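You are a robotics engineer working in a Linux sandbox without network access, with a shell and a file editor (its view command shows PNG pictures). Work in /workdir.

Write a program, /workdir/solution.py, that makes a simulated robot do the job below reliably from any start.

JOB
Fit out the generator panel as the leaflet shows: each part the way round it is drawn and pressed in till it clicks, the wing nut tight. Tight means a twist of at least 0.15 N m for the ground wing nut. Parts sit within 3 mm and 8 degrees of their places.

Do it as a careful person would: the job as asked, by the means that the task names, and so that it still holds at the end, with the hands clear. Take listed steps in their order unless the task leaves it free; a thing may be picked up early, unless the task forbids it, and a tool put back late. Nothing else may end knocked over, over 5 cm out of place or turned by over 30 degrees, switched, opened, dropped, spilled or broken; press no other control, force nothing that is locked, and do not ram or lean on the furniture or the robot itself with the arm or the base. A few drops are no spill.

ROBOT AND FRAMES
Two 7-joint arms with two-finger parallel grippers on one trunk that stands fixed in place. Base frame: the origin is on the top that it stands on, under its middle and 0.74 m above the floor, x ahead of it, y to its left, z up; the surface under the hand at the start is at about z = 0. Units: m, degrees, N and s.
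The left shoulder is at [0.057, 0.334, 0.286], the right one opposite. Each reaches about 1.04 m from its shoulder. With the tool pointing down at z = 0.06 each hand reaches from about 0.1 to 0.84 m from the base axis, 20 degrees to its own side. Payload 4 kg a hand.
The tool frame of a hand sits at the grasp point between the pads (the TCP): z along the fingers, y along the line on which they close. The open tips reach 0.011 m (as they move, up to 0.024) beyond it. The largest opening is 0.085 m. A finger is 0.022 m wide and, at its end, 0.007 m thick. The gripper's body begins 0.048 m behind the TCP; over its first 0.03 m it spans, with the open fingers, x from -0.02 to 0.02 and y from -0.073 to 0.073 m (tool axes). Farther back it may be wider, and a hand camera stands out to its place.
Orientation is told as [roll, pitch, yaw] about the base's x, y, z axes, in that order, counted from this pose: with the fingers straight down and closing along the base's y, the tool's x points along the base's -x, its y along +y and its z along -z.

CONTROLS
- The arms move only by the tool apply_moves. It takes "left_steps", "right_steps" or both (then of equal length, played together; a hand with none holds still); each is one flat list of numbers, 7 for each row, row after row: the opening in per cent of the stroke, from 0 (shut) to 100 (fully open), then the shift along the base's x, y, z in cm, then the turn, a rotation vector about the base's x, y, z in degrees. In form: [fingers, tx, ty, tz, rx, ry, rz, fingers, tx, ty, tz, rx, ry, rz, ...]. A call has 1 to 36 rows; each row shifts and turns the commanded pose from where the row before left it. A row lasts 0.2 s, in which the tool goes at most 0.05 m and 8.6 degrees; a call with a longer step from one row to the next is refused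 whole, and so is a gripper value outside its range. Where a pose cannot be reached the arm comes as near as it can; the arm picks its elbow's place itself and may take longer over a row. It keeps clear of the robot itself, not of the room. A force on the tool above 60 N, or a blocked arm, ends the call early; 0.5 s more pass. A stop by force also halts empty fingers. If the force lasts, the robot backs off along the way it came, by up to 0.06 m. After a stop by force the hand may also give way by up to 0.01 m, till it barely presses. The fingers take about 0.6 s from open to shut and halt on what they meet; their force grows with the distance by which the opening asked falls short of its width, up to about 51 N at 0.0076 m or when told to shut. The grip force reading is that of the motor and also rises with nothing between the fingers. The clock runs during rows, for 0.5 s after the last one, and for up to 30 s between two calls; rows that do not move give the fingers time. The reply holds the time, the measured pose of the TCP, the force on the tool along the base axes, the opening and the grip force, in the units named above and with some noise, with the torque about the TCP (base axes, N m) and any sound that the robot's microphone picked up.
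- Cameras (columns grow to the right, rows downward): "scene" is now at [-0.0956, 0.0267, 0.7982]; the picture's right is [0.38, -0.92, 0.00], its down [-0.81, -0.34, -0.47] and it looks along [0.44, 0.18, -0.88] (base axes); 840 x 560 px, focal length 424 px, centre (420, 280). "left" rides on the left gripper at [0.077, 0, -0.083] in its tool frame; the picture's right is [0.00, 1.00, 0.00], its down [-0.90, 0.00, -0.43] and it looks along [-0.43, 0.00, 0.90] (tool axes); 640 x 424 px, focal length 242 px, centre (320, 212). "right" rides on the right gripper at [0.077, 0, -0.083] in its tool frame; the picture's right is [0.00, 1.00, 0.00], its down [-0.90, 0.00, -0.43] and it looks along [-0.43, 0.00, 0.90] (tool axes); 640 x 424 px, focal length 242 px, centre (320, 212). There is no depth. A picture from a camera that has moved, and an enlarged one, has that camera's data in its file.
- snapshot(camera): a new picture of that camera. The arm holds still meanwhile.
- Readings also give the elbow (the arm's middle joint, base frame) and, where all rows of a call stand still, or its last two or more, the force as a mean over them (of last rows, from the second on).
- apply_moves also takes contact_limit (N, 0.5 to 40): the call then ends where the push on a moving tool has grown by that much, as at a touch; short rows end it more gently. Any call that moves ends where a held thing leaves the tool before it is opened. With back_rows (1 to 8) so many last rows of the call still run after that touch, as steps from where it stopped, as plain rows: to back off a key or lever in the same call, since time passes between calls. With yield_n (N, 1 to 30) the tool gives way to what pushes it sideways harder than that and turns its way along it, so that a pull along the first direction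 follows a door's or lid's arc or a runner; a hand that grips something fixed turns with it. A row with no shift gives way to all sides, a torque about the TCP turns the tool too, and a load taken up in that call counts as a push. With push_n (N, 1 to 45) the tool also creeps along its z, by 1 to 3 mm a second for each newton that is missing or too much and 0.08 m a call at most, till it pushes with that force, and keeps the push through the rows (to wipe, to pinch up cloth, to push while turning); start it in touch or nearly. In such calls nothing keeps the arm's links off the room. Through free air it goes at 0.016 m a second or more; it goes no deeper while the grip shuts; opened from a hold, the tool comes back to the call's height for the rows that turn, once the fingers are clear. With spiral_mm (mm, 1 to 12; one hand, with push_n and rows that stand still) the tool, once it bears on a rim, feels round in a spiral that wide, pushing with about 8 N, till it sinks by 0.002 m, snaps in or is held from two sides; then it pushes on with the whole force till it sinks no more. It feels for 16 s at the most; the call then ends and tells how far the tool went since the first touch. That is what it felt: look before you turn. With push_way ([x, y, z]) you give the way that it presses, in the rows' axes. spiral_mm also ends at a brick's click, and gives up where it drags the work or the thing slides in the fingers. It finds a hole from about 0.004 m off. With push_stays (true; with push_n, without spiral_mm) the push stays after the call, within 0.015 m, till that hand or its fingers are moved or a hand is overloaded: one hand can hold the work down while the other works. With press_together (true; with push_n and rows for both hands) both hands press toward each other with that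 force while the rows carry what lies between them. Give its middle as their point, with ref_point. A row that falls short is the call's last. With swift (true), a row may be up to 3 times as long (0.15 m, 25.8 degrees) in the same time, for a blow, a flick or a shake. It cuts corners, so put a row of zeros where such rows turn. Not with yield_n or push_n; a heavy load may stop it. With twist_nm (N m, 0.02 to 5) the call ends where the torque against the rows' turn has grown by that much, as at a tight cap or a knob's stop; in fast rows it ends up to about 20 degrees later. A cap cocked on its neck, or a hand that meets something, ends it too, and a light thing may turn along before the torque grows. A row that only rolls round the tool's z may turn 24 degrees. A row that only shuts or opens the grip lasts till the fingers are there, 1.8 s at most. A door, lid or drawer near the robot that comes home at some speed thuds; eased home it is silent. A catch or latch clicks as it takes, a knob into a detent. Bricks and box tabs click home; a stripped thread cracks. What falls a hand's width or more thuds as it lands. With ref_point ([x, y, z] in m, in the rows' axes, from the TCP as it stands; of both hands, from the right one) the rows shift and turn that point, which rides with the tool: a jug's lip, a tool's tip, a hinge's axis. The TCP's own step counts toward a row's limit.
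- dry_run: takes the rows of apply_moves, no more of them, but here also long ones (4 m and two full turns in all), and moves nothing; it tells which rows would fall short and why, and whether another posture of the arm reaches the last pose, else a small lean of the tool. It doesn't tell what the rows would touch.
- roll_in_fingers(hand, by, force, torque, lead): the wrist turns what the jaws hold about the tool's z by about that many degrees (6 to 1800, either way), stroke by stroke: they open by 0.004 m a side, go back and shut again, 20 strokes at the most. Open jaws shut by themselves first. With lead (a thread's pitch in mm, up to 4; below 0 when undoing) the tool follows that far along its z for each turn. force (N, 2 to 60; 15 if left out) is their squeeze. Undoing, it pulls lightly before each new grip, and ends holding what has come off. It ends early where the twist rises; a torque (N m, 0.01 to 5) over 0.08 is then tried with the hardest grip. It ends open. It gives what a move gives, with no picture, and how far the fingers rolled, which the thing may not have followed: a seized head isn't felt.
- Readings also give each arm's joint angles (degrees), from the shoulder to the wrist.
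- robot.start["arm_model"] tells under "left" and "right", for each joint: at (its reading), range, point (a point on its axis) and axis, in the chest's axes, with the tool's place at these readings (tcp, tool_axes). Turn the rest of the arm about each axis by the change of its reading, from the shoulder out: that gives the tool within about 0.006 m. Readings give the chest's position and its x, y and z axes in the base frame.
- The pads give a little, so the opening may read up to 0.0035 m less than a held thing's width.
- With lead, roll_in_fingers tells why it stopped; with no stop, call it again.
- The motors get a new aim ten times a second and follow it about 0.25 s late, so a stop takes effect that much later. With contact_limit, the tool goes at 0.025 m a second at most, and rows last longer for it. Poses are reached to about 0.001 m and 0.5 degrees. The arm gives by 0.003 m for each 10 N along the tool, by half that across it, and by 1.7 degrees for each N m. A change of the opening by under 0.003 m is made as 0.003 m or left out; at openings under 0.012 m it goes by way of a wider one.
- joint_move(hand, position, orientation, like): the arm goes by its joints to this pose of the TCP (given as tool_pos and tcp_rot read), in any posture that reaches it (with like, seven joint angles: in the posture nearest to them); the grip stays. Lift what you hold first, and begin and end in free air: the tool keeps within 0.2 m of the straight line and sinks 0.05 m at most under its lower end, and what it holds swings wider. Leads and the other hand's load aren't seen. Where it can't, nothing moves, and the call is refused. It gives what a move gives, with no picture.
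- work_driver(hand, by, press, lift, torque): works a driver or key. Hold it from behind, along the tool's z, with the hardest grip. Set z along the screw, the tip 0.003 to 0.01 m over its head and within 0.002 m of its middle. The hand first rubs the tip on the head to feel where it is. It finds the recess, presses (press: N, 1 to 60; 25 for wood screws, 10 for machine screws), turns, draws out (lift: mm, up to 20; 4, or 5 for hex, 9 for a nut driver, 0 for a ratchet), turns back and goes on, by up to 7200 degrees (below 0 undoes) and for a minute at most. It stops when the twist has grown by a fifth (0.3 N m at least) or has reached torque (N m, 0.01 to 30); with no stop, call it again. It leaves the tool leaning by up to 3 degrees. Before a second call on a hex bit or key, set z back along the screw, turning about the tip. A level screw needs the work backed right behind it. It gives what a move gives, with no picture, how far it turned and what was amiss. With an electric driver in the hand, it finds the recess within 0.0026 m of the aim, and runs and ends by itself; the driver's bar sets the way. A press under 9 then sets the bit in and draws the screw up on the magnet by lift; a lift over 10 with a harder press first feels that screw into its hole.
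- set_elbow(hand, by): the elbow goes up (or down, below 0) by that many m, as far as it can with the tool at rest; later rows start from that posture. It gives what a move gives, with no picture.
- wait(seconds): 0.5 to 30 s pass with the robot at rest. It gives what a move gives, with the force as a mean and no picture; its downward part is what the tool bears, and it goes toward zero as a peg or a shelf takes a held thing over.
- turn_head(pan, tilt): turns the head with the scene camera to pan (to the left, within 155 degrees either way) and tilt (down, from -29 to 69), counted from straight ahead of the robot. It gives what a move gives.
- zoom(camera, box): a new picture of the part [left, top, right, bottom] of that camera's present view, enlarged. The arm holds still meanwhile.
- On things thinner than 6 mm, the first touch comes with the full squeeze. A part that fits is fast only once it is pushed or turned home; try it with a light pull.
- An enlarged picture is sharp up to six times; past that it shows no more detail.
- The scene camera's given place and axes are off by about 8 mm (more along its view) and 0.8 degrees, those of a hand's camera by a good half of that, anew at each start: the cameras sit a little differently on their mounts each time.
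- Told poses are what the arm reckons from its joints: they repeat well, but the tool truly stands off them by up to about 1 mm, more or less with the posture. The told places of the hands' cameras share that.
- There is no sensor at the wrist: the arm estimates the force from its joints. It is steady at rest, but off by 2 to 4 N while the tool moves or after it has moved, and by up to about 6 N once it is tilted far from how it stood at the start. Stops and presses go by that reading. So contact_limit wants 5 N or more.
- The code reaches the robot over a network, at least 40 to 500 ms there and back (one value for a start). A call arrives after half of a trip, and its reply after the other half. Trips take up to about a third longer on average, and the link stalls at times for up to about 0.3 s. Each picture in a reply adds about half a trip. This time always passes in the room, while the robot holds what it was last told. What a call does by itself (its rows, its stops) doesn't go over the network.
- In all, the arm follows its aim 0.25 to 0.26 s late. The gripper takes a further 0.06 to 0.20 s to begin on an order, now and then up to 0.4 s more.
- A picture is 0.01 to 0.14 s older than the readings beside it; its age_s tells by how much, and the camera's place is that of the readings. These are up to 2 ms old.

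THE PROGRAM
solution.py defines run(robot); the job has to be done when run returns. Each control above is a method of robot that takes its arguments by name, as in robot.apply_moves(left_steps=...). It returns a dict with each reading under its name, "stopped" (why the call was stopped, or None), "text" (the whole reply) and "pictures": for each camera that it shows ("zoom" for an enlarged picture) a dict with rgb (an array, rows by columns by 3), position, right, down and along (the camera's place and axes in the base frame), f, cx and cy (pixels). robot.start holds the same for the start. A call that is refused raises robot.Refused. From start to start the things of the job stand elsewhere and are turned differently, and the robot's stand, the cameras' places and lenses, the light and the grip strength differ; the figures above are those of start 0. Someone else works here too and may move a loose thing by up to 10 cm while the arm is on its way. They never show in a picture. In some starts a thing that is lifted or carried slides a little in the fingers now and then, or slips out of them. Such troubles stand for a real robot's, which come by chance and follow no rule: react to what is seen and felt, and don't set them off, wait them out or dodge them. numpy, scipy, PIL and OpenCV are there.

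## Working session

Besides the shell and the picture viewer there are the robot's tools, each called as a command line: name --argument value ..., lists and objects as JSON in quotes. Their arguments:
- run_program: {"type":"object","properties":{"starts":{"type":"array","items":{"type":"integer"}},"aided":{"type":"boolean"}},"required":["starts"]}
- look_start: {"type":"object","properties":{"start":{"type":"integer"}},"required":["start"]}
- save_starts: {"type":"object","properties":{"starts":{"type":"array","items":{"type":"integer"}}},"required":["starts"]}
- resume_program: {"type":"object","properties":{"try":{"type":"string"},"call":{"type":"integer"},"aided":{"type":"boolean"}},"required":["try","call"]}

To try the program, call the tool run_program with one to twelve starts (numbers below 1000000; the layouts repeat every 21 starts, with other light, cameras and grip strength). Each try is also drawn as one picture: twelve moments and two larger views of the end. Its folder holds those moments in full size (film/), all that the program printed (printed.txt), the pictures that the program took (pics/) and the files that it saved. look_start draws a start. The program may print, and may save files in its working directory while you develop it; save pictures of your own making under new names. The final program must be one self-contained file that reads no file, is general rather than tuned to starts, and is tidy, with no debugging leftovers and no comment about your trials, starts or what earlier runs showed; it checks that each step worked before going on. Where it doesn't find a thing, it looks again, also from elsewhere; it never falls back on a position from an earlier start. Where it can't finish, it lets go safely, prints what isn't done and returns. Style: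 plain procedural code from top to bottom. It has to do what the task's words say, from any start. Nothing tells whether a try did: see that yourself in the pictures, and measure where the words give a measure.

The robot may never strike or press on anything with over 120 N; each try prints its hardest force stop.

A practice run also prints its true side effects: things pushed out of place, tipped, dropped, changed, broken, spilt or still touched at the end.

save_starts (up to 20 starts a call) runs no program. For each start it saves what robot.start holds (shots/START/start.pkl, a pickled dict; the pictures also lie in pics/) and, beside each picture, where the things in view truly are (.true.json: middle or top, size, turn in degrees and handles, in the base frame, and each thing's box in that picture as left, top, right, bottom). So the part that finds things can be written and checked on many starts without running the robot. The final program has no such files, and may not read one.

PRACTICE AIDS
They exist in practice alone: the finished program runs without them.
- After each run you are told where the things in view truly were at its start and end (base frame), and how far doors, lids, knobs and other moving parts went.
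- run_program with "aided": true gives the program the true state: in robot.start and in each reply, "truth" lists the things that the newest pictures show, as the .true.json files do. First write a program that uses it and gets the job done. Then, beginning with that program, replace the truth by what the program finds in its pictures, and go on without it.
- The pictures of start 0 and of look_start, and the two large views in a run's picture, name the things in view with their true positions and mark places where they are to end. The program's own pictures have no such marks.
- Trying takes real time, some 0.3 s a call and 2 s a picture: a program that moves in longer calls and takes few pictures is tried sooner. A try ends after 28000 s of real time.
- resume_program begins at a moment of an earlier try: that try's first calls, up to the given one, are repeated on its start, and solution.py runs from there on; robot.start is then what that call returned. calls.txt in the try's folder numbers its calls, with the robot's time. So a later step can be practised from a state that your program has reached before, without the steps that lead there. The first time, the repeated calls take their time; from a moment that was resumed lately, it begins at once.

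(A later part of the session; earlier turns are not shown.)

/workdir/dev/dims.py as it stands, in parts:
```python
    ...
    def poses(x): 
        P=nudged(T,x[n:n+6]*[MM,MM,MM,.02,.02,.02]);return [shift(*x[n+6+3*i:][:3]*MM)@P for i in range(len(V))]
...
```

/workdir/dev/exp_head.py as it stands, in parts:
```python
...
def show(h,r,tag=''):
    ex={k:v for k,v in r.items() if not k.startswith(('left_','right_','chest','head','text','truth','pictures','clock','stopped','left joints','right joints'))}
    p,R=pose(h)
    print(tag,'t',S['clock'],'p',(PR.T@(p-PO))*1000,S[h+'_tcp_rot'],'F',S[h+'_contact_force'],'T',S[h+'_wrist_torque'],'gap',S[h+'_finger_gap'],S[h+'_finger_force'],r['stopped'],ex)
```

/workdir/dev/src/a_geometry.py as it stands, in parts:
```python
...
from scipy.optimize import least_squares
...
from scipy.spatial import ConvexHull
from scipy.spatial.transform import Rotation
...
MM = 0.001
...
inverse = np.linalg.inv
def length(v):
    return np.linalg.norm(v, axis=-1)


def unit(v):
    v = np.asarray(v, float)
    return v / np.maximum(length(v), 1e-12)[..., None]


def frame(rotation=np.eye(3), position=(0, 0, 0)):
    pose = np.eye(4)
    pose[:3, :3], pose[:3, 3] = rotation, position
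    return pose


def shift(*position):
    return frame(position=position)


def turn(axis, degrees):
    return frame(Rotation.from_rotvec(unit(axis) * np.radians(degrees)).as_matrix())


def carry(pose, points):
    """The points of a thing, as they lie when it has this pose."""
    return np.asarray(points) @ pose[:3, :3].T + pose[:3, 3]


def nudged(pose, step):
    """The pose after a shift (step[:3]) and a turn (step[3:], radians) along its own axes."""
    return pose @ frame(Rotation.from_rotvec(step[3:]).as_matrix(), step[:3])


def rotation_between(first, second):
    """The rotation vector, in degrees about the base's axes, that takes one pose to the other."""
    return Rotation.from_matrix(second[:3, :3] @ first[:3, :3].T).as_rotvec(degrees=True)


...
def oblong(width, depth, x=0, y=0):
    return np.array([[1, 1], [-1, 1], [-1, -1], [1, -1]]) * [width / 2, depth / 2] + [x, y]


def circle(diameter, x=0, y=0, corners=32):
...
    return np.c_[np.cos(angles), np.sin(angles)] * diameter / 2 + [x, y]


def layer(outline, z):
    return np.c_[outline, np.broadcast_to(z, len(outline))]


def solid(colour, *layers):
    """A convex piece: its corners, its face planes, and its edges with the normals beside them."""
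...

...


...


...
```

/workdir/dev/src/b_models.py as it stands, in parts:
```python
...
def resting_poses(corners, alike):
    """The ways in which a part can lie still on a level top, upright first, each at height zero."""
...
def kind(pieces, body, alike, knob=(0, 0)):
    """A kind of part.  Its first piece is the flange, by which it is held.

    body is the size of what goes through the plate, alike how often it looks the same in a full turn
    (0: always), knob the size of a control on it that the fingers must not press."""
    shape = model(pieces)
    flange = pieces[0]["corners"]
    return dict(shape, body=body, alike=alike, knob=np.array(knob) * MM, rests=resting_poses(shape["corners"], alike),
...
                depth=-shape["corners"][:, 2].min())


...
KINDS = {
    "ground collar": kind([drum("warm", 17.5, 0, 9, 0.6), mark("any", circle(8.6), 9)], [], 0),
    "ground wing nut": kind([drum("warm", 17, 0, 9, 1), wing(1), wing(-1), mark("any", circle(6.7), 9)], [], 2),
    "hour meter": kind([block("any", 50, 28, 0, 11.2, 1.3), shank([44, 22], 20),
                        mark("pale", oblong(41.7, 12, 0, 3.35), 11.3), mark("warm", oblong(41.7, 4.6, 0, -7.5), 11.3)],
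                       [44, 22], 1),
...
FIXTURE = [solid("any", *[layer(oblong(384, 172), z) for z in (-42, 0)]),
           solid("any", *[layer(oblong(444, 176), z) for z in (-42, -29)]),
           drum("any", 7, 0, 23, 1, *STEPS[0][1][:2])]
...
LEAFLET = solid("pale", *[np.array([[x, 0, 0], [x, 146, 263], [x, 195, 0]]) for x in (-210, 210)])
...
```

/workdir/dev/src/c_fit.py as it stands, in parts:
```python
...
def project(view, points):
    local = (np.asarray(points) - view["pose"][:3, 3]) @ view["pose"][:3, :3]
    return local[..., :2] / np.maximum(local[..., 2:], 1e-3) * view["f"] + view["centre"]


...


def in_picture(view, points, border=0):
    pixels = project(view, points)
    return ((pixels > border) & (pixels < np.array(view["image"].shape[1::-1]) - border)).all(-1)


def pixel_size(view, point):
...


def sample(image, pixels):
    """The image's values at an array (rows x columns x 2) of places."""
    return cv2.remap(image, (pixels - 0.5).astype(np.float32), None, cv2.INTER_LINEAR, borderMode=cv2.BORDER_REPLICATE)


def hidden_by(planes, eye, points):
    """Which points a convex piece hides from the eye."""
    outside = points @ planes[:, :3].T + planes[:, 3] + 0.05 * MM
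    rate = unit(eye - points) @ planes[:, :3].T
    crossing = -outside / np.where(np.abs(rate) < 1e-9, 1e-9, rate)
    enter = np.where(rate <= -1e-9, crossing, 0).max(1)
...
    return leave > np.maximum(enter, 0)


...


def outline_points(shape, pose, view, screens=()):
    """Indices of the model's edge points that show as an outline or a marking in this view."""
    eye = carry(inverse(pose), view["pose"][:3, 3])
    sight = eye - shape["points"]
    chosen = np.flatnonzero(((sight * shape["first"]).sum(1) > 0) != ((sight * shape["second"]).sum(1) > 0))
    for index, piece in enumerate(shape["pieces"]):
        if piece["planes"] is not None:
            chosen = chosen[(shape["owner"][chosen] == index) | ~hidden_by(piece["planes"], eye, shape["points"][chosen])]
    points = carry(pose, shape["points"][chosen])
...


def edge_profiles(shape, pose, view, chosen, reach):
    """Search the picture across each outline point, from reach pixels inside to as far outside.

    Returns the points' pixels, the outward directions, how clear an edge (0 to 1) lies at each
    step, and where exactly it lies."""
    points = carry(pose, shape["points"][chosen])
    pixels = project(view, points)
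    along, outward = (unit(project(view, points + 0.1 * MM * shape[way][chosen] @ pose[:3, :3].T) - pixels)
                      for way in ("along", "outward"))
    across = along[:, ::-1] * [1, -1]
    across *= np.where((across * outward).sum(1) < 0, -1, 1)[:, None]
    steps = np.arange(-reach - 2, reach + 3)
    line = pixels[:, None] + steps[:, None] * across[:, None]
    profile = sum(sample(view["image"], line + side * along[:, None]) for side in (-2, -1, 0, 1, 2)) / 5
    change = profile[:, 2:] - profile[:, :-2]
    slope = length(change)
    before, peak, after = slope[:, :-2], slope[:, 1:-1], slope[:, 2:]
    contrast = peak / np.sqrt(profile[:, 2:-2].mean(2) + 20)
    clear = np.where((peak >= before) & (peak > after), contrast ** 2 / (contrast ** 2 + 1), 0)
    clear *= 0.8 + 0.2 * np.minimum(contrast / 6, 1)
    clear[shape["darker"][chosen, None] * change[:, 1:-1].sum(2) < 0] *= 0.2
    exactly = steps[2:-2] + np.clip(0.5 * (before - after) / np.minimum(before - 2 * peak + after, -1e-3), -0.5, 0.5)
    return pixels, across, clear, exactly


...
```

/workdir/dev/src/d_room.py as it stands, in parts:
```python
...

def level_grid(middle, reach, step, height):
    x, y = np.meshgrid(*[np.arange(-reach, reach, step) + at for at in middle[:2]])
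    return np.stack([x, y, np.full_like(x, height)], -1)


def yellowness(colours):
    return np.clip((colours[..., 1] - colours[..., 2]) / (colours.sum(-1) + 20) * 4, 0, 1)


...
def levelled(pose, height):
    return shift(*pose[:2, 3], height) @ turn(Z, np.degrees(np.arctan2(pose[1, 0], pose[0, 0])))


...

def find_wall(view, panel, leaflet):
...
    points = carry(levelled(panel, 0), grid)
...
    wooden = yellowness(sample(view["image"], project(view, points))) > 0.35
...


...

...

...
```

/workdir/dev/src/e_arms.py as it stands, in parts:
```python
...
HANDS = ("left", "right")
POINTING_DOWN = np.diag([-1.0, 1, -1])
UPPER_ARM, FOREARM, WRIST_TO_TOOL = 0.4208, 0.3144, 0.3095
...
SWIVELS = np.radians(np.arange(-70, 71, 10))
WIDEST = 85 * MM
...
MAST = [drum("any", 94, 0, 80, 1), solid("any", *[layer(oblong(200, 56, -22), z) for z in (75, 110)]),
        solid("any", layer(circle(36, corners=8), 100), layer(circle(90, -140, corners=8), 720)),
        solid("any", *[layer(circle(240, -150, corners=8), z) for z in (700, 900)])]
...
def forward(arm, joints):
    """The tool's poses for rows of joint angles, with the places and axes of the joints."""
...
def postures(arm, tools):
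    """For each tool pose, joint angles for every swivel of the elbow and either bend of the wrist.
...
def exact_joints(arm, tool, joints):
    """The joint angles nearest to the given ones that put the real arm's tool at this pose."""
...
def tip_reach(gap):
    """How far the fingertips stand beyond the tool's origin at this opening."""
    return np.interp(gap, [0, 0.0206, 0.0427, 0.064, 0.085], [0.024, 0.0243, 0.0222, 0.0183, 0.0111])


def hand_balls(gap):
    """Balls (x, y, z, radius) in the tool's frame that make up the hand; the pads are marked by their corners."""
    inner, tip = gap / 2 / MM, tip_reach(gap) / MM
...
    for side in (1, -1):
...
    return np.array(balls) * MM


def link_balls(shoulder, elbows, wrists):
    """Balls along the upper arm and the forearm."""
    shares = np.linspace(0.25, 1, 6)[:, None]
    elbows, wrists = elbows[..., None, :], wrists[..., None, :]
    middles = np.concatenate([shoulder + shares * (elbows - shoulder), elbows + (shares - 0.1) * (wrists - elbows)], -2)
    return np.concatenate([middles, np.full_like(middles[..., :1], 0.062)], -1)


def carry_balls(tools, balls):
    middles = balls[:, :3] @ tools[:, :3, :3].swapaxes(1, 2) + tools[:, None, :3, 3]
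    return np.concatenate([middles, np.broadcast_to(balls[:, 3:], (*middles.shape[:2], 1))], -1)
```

```bash
cd /workdir; python3 - <<'EOF'
s=open('dev/src/e_arms.py').read()
i=s.index('def hand_balls(');j=s.index('def link_balls(')
s=s[:i]+'''def hand_balls(gap):
    """Balls (x, y, z, radius) in the tool's frame that make up the hand; the pads are marked by their corners."""
    inner, tip = gap / 2 / MM, tip_reach(gap) / MM
    knuckle = np.array([57 + inner / 6, -63 - inner / 2])
    ankle = np.array([inner + 24, tip - 52])
    balls = [[0, y, -68, 23] for y in (-20, 20)] + [[0, 0, z, 44] for z in (-105, -135, -170, -205, -240, -275)]
    balls += [[83, 0, -98, 22], [62, 0, -154, 22], [-42, 0, -100, 24], [0, 0, -310, 58]]
    for side in (1, -1):
        balls += [[x * 11, side * (inner + out), tip - back, 0] for x in (-1, 0, 1) for out, back in ((0, 0), (7, 0), (7, 14))]
        balls += [[x * 8, side * (inner + 14), tip - back, 0] for x in (-1, 1) for back in (7, 18, 30)]
        balls += [[x * 7, side * y, z, 12] for x in (-1, 1)
                  for y, z in ((inner + 11, tip - 43), ankle, (ankle + knuckle) / 2, knuckle)]
        balls += [[62, side * 28, -154, 22]]
    return np.array(balls) * MM


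'''+s[j:]
s=s.replace("0.052)], -1)","0.062)], -1)")
open('dev/src/e_arms.py','w').write(s)

s=open('dev/src/a_geometry.py').read()
s=s.replace("angles = np.arange(corners) * 2 * np.pi / corners","angles = (np.arange(corners) + 0.5) * 2 * np.pi / corners")
s=s.replace('''def placed(planes, pose, margin=0.0):
    """The face planes of a convex piece that has this pose and is grown by the margin."""
    return planes @ inverse(pose) - [0, 0, 0, margin]
''','''def wrapping(corners):
    """A convex piece with few faces that encloses these points."""
    ways = [way for way in itertools.product((-1, 0, 1), repeat=3) if way[2]]
    ways = unit(np.vstack([ways, carry(turn(Z, 11.25), layer(circle(2, corners=16), 0))]))
    return dict(corners=corners, planes=np.c_[ways, -(corners @ ways.T).max(0)])


def placed(piece, pose=np.eye(4), margin=0.0):
    """A convex piece as it stands in the room, grown by the margin."""
    corners = carry(pose, piece["corners"])
    middle = (corners.min(0) + corners.max(0)) / 2
    return dict(planes=piece["planes"] @ inverse(pose) - [0, 0, 0, margin], middle=middle,
                radius=1.2 * length(corners - middle).max() + 2 * margin)
''')
s=s.replace("from scipy.spatial import","from scipy.sparse.csgraph import shortest_path\nfrom scipy.spatial import")
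open('dev/src/a_geometry.py','w').write(s)

s=open('dev/src/b_models.py').read()
s=s.replace('''rests=resting_poses(shape["corners"], alike),
''','''rests=resting_poses(shape["corners"], alike),
                hull=wrapping(shape["corners"]),
''').replace('''hull=wrapping(shape["corners"]),
                width=np.ptp(flange, axis=0)[:2], height=flange[:, 2].max(), depth''','''hull=wrapping(shape["corners"]), width=np.ptp(flange, axis=0)[:2], height=flange[:, 2].max(),
                depth''')
open('dev/src/b_models.py','w').write(s)

s=open('dev/src/c_fit.py').read()
s=s.replace('''def outline_points(''','''def screened(screens, eye, points):
    """Which points any of these placed pieces hides from the eye."""
    hidden = np.zeros(len(points), bool)
    ways = unit(points - eye)
    for screen in screens:
        near = length(np.cross(ways, screen["middle"] - eye)) < screen["radius"]
        hidden[near] |= hidden_by(screen["planes"], eye, points[near])
    return hidden


def outline_points(''')
i=s.index("    for piece, its_pose in screens:");j=s.index("def edge_profiles(")
s=s[:i]+'''    points = carry(pose, shape["points"][chosen])
    return chosen[in_picture(view, points, 4) & ~screened(screens, view["pose"][:3, 3], points)]


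'''+s[j:]
s=s.replace('''def pixel_size(''','''def in_picture(view, points, border=0):
    pixels = project(view, points)
    return ((pixels > border) & (pixels < np.array(view["image"].shape[1::-1]) - border)).all(-1)


def pixel_size(''')
i=s.index("def point_under(");j=s.index("def in_picture(")
s=s[:i]+'''def point_under(view, pixels, height):
    """Where the rays through pixels come down to this height."""
    slopes = (np.asarray(pixels) - view["centre"]) / view["f"]
    rays = slopes @ view["pose"][:3, :2].T + view["pose"][:3, 2]
    return view["pose"][:3, 3] + rays * (height - view["pose"][2, 3]) / np.minimum(rays[..., 2:], -1e-3)


'''+s[j:]
s=s.replace('return max(view["pose"][:3, 2] @ (point - view["pose"][:3, 3]), 0.02) / view["f"]','return np.maximum((point - view["pose"][:3, 3]) @ view["pose"][:3, 2], 0.02) / view["f"]')
s=s.replace("    return leave > np.maximum(enter, 0)","    return leave > np.maximum(enter, 0)").replace('''leave = np.where(rate > -1e-9, crossing, np.inf).min(1)''','''leave = np.minimum(np.where(rate > -1e-9, crossing, np.inf).min(1), length(eye - points))''')
open('dev/src/c_fit.py','w').write(s)

s=open('dev/src/d_room.py').read()
i=s.index("def in_picture(");j=s.index("def level_grid(")
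s=s[:i]+s[j:]
i=s.index("def find_wall(")
s=s[:i]+'''def find_wall(view, panel, leaflet):
    """How far behind the panel's middle the grey table meets the wooden wall, or None if that doesn't show."""
    grid = level_grid([0, 0.5], 0.8, 5 * MM, 0)[100:]
    points = carry(levelled(panel, 0), grid)
    hidden = screened([placed(LEAFLET, leaflet, 15 * MM)], view["pose"][:3, 3], points.reshape(-1, 3))
    seen = in_picture(view, points) & ~hidden.reshape(grid.shape[:2])
    wooden = yellowness(sample(view["image"], project(view, points))) > 0.35
    rise = ndimage.uniform_filter1d(((wooden[6:] * 1.0 - wooden[:-6]) * (seen[6:] & seen[:-6])).sum(1), 5)
    rows = np.flatnonzero((rise > max(15, 0.4 * rise.max())) & (rise == ndimage.maximum_filter1d(rise, 11)))
    return grid[rows[0] + 3, 0, 1] if len(rows) else None


def adjust_cameras(sightings, panel):
    """The panel's pose and each camera's error on its mount, from the plate's poses in several views."""
    corners = layer(oblong(380, 160), 0) * MM
    cameras = ("scene", *HANDS)
    doubt = np.repeat([[8 * MM, np.radians(0.8)], [5 * MM, np.radians(0.5)], [5 * MM, np.radians(0.5)]], 3, axis=1)

    def unpack(values):
        return panel @ shift(*values[:2], 0) @ turn(Z, np.degrees(values[2])), dict(zip(cameras, values[3:].reshape(3, 6)))

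    def misses(values):
        pose, errors = unpack(values)
        rows = [(carry(nudged(told, errors[camera]) @ seen, corners) - carry(pose, corners)).ravel()
                / (3 * MM if camera == "scene" else 0.7 * MM) for camera, told, seen in sightings]
        return np.concatenate([*rows, values[3:] / doubt.ravel()])
    return unpack(least_squares(misses, np.zeros(21), x_scale=MM, loss="soft_l1", f_scale=2).x)
'''
open('dev/src/d_room.py','w').write(s)
EOF
cat > dev/src/f_plan.py <<'EOF'


def limb(first, last, radius):
    """A placed piece round the line between two points."""
    pose = frame(Rotation.align_vectors([last - first], [Z])[0].as_matrix(), first)
    return placed(wrapping(np.outer([0, length(last - first)], Z)), pose, radius)


def column(arm, margin):
    return limb(arm["shoulder"] * [1, 1, 0], arm["shoulder"], 48 * MM + margin)


def arm_pieces(arm, joints, margin):
    """Placed pieces round an arm's links and the body of its hand."""
    (tool,), (places,), _ = forward(arm, np.array([joints]))
    return [limb(arm["shoulder"], places[3], 56 * MM + margin), limb(places[3], places[5], 52 * MM + margin),
            limb(places[5], carry(tool, [0, 0, -0.11]), 48 * MM + margin)]


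def hand_piece(tool, margin):
    return placed(wrapping(np.array([[x * side, y, z] for side in (-0.65, 1) for x, z in ((20, 25), (105, -100), (85, -175))
                                     for y in (-75, 75)]) * MM), tool, margin)


def furniture(cell, margin):
    """What stands on the table besides the parts and the arms."""
    return [placed(LEAFLET, cell["leaflet"], 4 * margin), *[placed(piece, cell["panel"], margin) for piece in FIXTURE],
            *[placed(piece, margin=3 * margin) for piece in MAST]]


def part_pieces(cell, margin, without=None):
    return [placed(KINDS[part["name"]]["hull"], part["pose"], margin) for part in cell["parts"]
            if part is not without and part["state"] != "held"]


def barriers_for(cell, hand, without=None, headroom=0.0):
    """All that an arm has to keep off while the other one is parked; its own column comes first.

    The table's back corners count as taken: other things are kept there."""
    other, table, wall = other_hand(hand), levelled(cell["panel"], 0), cell["wall"] / MM
    room = [(oblong(4000, 4000), -200, headroom / MM), (oblong(4000, 1000, 0, wall + 500), 0, 2000),
            *[(oblong(600, 240, x, wall - 120), 0, 215) for x in (-810, 810)]]
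    parked = cell["parked"].get(other, joints_of(cell, other))
    return [column(cell["arms"][hand], 3 * MM), column(cell["arms"][other], 3 * MM),
            *[placed(solid("any", layer(outline, low), layer(outline, high)), table) for outline, low, high in room],
            *arm_pieces(cell["arms"][other], parked, 15 * MM),
            hand_piece(forward(cell["arms"][other], np.array([parked]))[0][0], 15 * MM),
            *furniture(cell, cell["doubt"]), *part_pieces(cell, 1 * MM, without)]


def gaps_to(barriers, balls):
    """The least gap between each barrier and each row of balls; 4 cm stands for anything more."""
    flat = balls.reshape(-1, 4)
    gaps = np.full((len(barriers), len(flat)), 0.04, np.float32)
    middles, radii = np.float32(flat[:, :3]), np.float32(flat[:, 3])
    squares = (middles ** 2).sum(1)
    for gap, barrier in zip(gaps, barriers):
        middle, planes = np.float32(barrier["middle"]), np.float32(barrier["planes"])
        near = squares - 2 * middles @ middle + middle @ middle < (barrier["radius"] + radii + 0.04) ** 2
        gap[near] = np.minimum((planes[:, :3] @ middles[near].T + planes[:, 3:]).max(0) - radii[near], 0.04)
    return gaps.reshape(len(barriers), *balls.shape[:-1]).min(-1)


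def way_costs(cell, hand, way, balls, barriers):
    """How awkward it is to take the tool along each of several ways, and the best joints to begin each with.

    way is a list of stations, each an array with one tool pose for each way.  The cost is infinite
    where the arm can't follow or where something would be touched."""
    arm = cell["arms"][hand]
    costs, starts = np.full(len(way[0]), np.inf), np.zeros((len(way[0]), 7))
    joints, elbows, spare = (np.array(values) for values in zip(*[postures(arm, tools) for tools in way]))
    spare = np.where(np.abs(np.diff(joints, axis=0)).max((0, 3), initial=0) < 55, spare.min(0), -1)
    left = np.flatnonzero(spare.max(1) > 0)
    if len(left):
        gaps = np.min([gaps_to(barriers, carry_balls(tools[left], balls)) for tools in way], axis=0)
        costs[left] = np.where(gaps.min(0) > 0, 1.5 * np.exp(-np.maximum(gaps, 0) / (6 * MM)).sum(0), np.inf)
    which, posture = np.nonzero((spare > 0) & np.isfinite(costs)[:, None])
    if len(which):
        wrists = way[-1][which, :3, 3] - WRIST_TO_TOOL * way[-1][which, :3, 2]
        gaps = gaps_to(barriers[1:], link_balls(arm["shoulder"], elbows[-1, which, posture], wrists)).min(0)
        each = np.full(spare.shape, np.inf)
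        each[which, posture] = np.where(gaps > 0, 3 * np.exp(-spare[which, posture] / 10) + 1 - gaps / 0.04, np.inf)
        each += np.tile(SWIVELS ** 2, 2) + (joints[0, ..., 6] / 150) ** 2 + np.abs(joints[0, ..., 4]) / 120
        costs, starts = costs + each.min(1), joints[0, np.arange(len(each)), each.argmin(1)]
    else:
        costs[:] = np.inf
    return costs, starts


def from_above(tools, rise):
    """The stations of a straight way down to these tool poses."""
    return [shift(0, 0, share * rise) @ tools for share in (1, 0.6, 0.3, 0)]


def swing_is_clear(arm, first, last, balls, barriers):
    """Whether the arm can go by its joints between two postures, with more room the farther it is from both."""
    tools, places, _ = forward(arm, np.linspace(first, last, int(np.abs(last - first).max() / 2.5) + 3))
    gaps = np.minimum(gaps_to(barriers, carry_balls(tools, balls)),
                      gaps_to([barriers[1], *barriers[1:]], link_balls(arm["shoulder"], places[:, 3], places[:, 5])))
    track = tools[:, :3, 3]
    needed = np.minimum(*[gaps[:, [end]] - 4 * MM + 0.1 * length(track - track[end]) for end in (0, -1)])
    straight = length(track - np.linspace(track[0], track[-1], len(track))).max() < 0.16
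    return (gaps > np.minimum(needed, 0.02)).all() and straight and track[:, 2].min() > track[[0, -1], 2].min() - 0.035


def find_route(cell, hand, goal, balls, barriers, seed):
    """Postures by which the arm gets to the goal's joints, or None: the shortest way through a random road map."""
    arm, start = cell["arms"][hand], joints_of(cell, hand)
    random = np.random.default_rng(seed)
    shares = np.clip(random.uniform(-0.2, 1.2, (300, 1)), 0, 1)
    stops = start + shares * (goal - start) + random.uniform(0, 1, (300, 1)) * random.normal(
        [0, -20, 0, 0, 0, 0, 0], [30, 15, 15, 20, 15, 20, 25], (300, 7))
    stops = np.clip(stops, arm["limits"][:, 0] + [6, 6, 6, 15, 6, 6, 6], arm["limits"][:, 1] - 6)
    tools, places, _ = forward(arm, stops)
    gaps = np.minimum(gaps_to(barriers, carry_balls(tools, balls)).min(0),
                      gaps_to(barriers[1:], link_balls(arm["shoulder"], places[:, 3], places[:, 5])).min(0))
    stops = np.vstack([start, goal, stops[(gaps > 0.025) & (np.abs(stops[:, 5]) > 8)][:70]])
    effort = length((stops[:, None] - stops) * [1, 1, 1, 1, 0.6, 0.6, 0.4]) + 30
    checked = set()
    for _ in range(400):
        before = shortest_path(effort, method="D", indices=0, return_predecessors=True)[1]
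        route = [1]
        while route[0] > 0:
            route.insert(0, before[route[0]])
        if route[0] < 0:
            break
        for leg in zip(route, route[1:]):
            if leg not in checked and not swing_is_clear(arm, *stops[list(leg)], balls, barriers):
                effort[leg] = effort[leg[::-1]] = np.inf
                break
            checked.add(leg)
        else:
            return stops[route[1:]]
    return None


# ---------------------------------------------------------------- moving

def ask(cell, control, **arguments):
    """Call one of the robot's controls and keep its readings and what it heard."""
    reply = getattr(cell["robot"], control)(**arguments)
    cell["readings"].update(reply)
    cell["heard"] += str(reply.get("heard") or "")
    return reply


def other_hand(hand):
    return HANDS[hand == HANDS[0]]


def joints_of(cell, hand):
    return np.array(cell["readings"][f"{hand}_joint angles"])


def gap_of(cell, hand):
    return cell["readings"][f"{hand}_finger_gap"]


def tool_of(cell, hand):
    rotation = Rotation.from_euler("xyz", cell["readings"][f"{hand}_tcp_rot"], degrees=True)
    return frame(rotation.as_matrix() @ POINTING_DOWN, cell["readings"][f"{hand}_tool_pos"])


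def play(cell, hand, rows, **options):
    """Run rows of shifts (m) and turns (degrees) with the hand's opening as last set."""
    opening = np.clip(100 * cell["openings"][hand] / WIDEST, 0, 100)
    steps = [float(value) for row in rows for value in (opening, *np.multiply(row, [100, 100, 100, 1, 1, 1]))]
    return ask(cell, "apply_moves", **{f"{hand}_steps": steps}, **options)


def still(count):
    return np.zeros((count, 6))


def set_fingers(cell, hand, gap):
    cell["openings"][hand] = gap
    play(cell, hand, still(1))


def glide(cell, hand, target, pace=20 * MM, **options):
    """Take the tool straight to a pose, at so much a row.  Tells whether nothing stopped it."""
    tool = tool_of(cell, hand)
    way = np.r_[target[:3, 3] - tool[:3, 3], rotation_between(tool, target)]
    count = int(np.clip(np.ceil(max(length(way[:3]) / pace, length(way[3:]) / 5)), 1, 36))
    return not play(cell, hand, [way / count] * count, **options)["stopped"]


def lift(cell, hand, height):
    return glide(cell, hand, shift(0, 0, height) @ tool_of(cell, hand))


def loaded_hand(cell, hand):
    """The balls of the hand as it is now, with what it holds."""
    balls = hand_balls(gap_of(cell, hand))
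    for part in cell["parts"]:
        if part["state"] == "held" and part["hand"] == hand:
            shape = KINDS[part["name"]]
            corners = shape["middle"] + shape["half"] * np.array(list(itertools.product((-1, 0, 1), repeat=3)))
            balls = np.vstack([balls, np.c_[carry(part["in_hand"], corners), np.zeros(27)]])
    return balls


def swing(cell, hand, goal):
    """Take the arm by its joints, well above the table, to the goal.  Tells whether it got there."""
    barriers = barriers_for(cell, hand, headroom=45 * MM)
    for seed in range(4):
        route = find_route(cell, hand, goal, loaded_hand(cell, hand), barriers, seed)
        if route is None:
            continue
        try:
            for joints, tool in zip(route, forward(cell["arms"][hand], route)[0]):
                angles = Rotation.from_matrix(tool[:3, :3] @ POINTING_DOWN).as_euler("xyz", degrees=True)
                if ask(cell, "joint_move", hand=hand, position=tool[:3, 3].tolist(), orientation=angles.tolist(),
                       like=joints.tolist())["stopped"]:
                    return False
            return True
        except cell["robot"].Refused:
            continue
    return False


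def park(cell, hand):
    """Fold an arm up, away from the work, unless it is so already."""
    if hand in cell["parked"] and np.abs(joints_of(cell, hand) - cell["parked"][hand]).max() < 15:
        return True
    arm = cell["arms"][hand]
    joints = np.array([[bearing, 8, 0, 100, 0, 72, 0] for bearing in range(-160, 161, 10)]) * arm["signs"] * 1.0
    tools, places, _ = forward(arm, joints)
    barriers = barriers_for(cell, hand)
    gaps = np.minimum(gaps_to(barriers, carry_balls(tools, hand_balls(WIDEST))).min(0),
                      gaps_to(barriers[1:], link_balls(arm["shoulder"], places[:, 3], places[:, 5])).min(0))
    apart = np.minimum(length(tools[:, :2, 3] - cell["panel"][:2, 3]), 0.62) + np.minimum(
        length(tools[:, :2, 3] - cell["arms"][other_hand(hand)]["shoulder"][:2]), 0.75)
    worth = apart - np.abs(joints[:, 0] - joints_of(cell, hand)[0]) / 1500 - (0.04 - gaps) * 30
    cell["parked"][hand] = joints[worth.argmax()]
    return swing(cell, hand, cell["parked"][hand])


def travel(cell, hand, tool, joints):
    """Park the other arm, then take this one's tool to a pose in about the given posture."""
    return park(cell, other_hand(hand)) and swing(cell, hand, exact_joints(cell["arms"][hand], tool, joints))
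EOF
```

```text
(no output)
```

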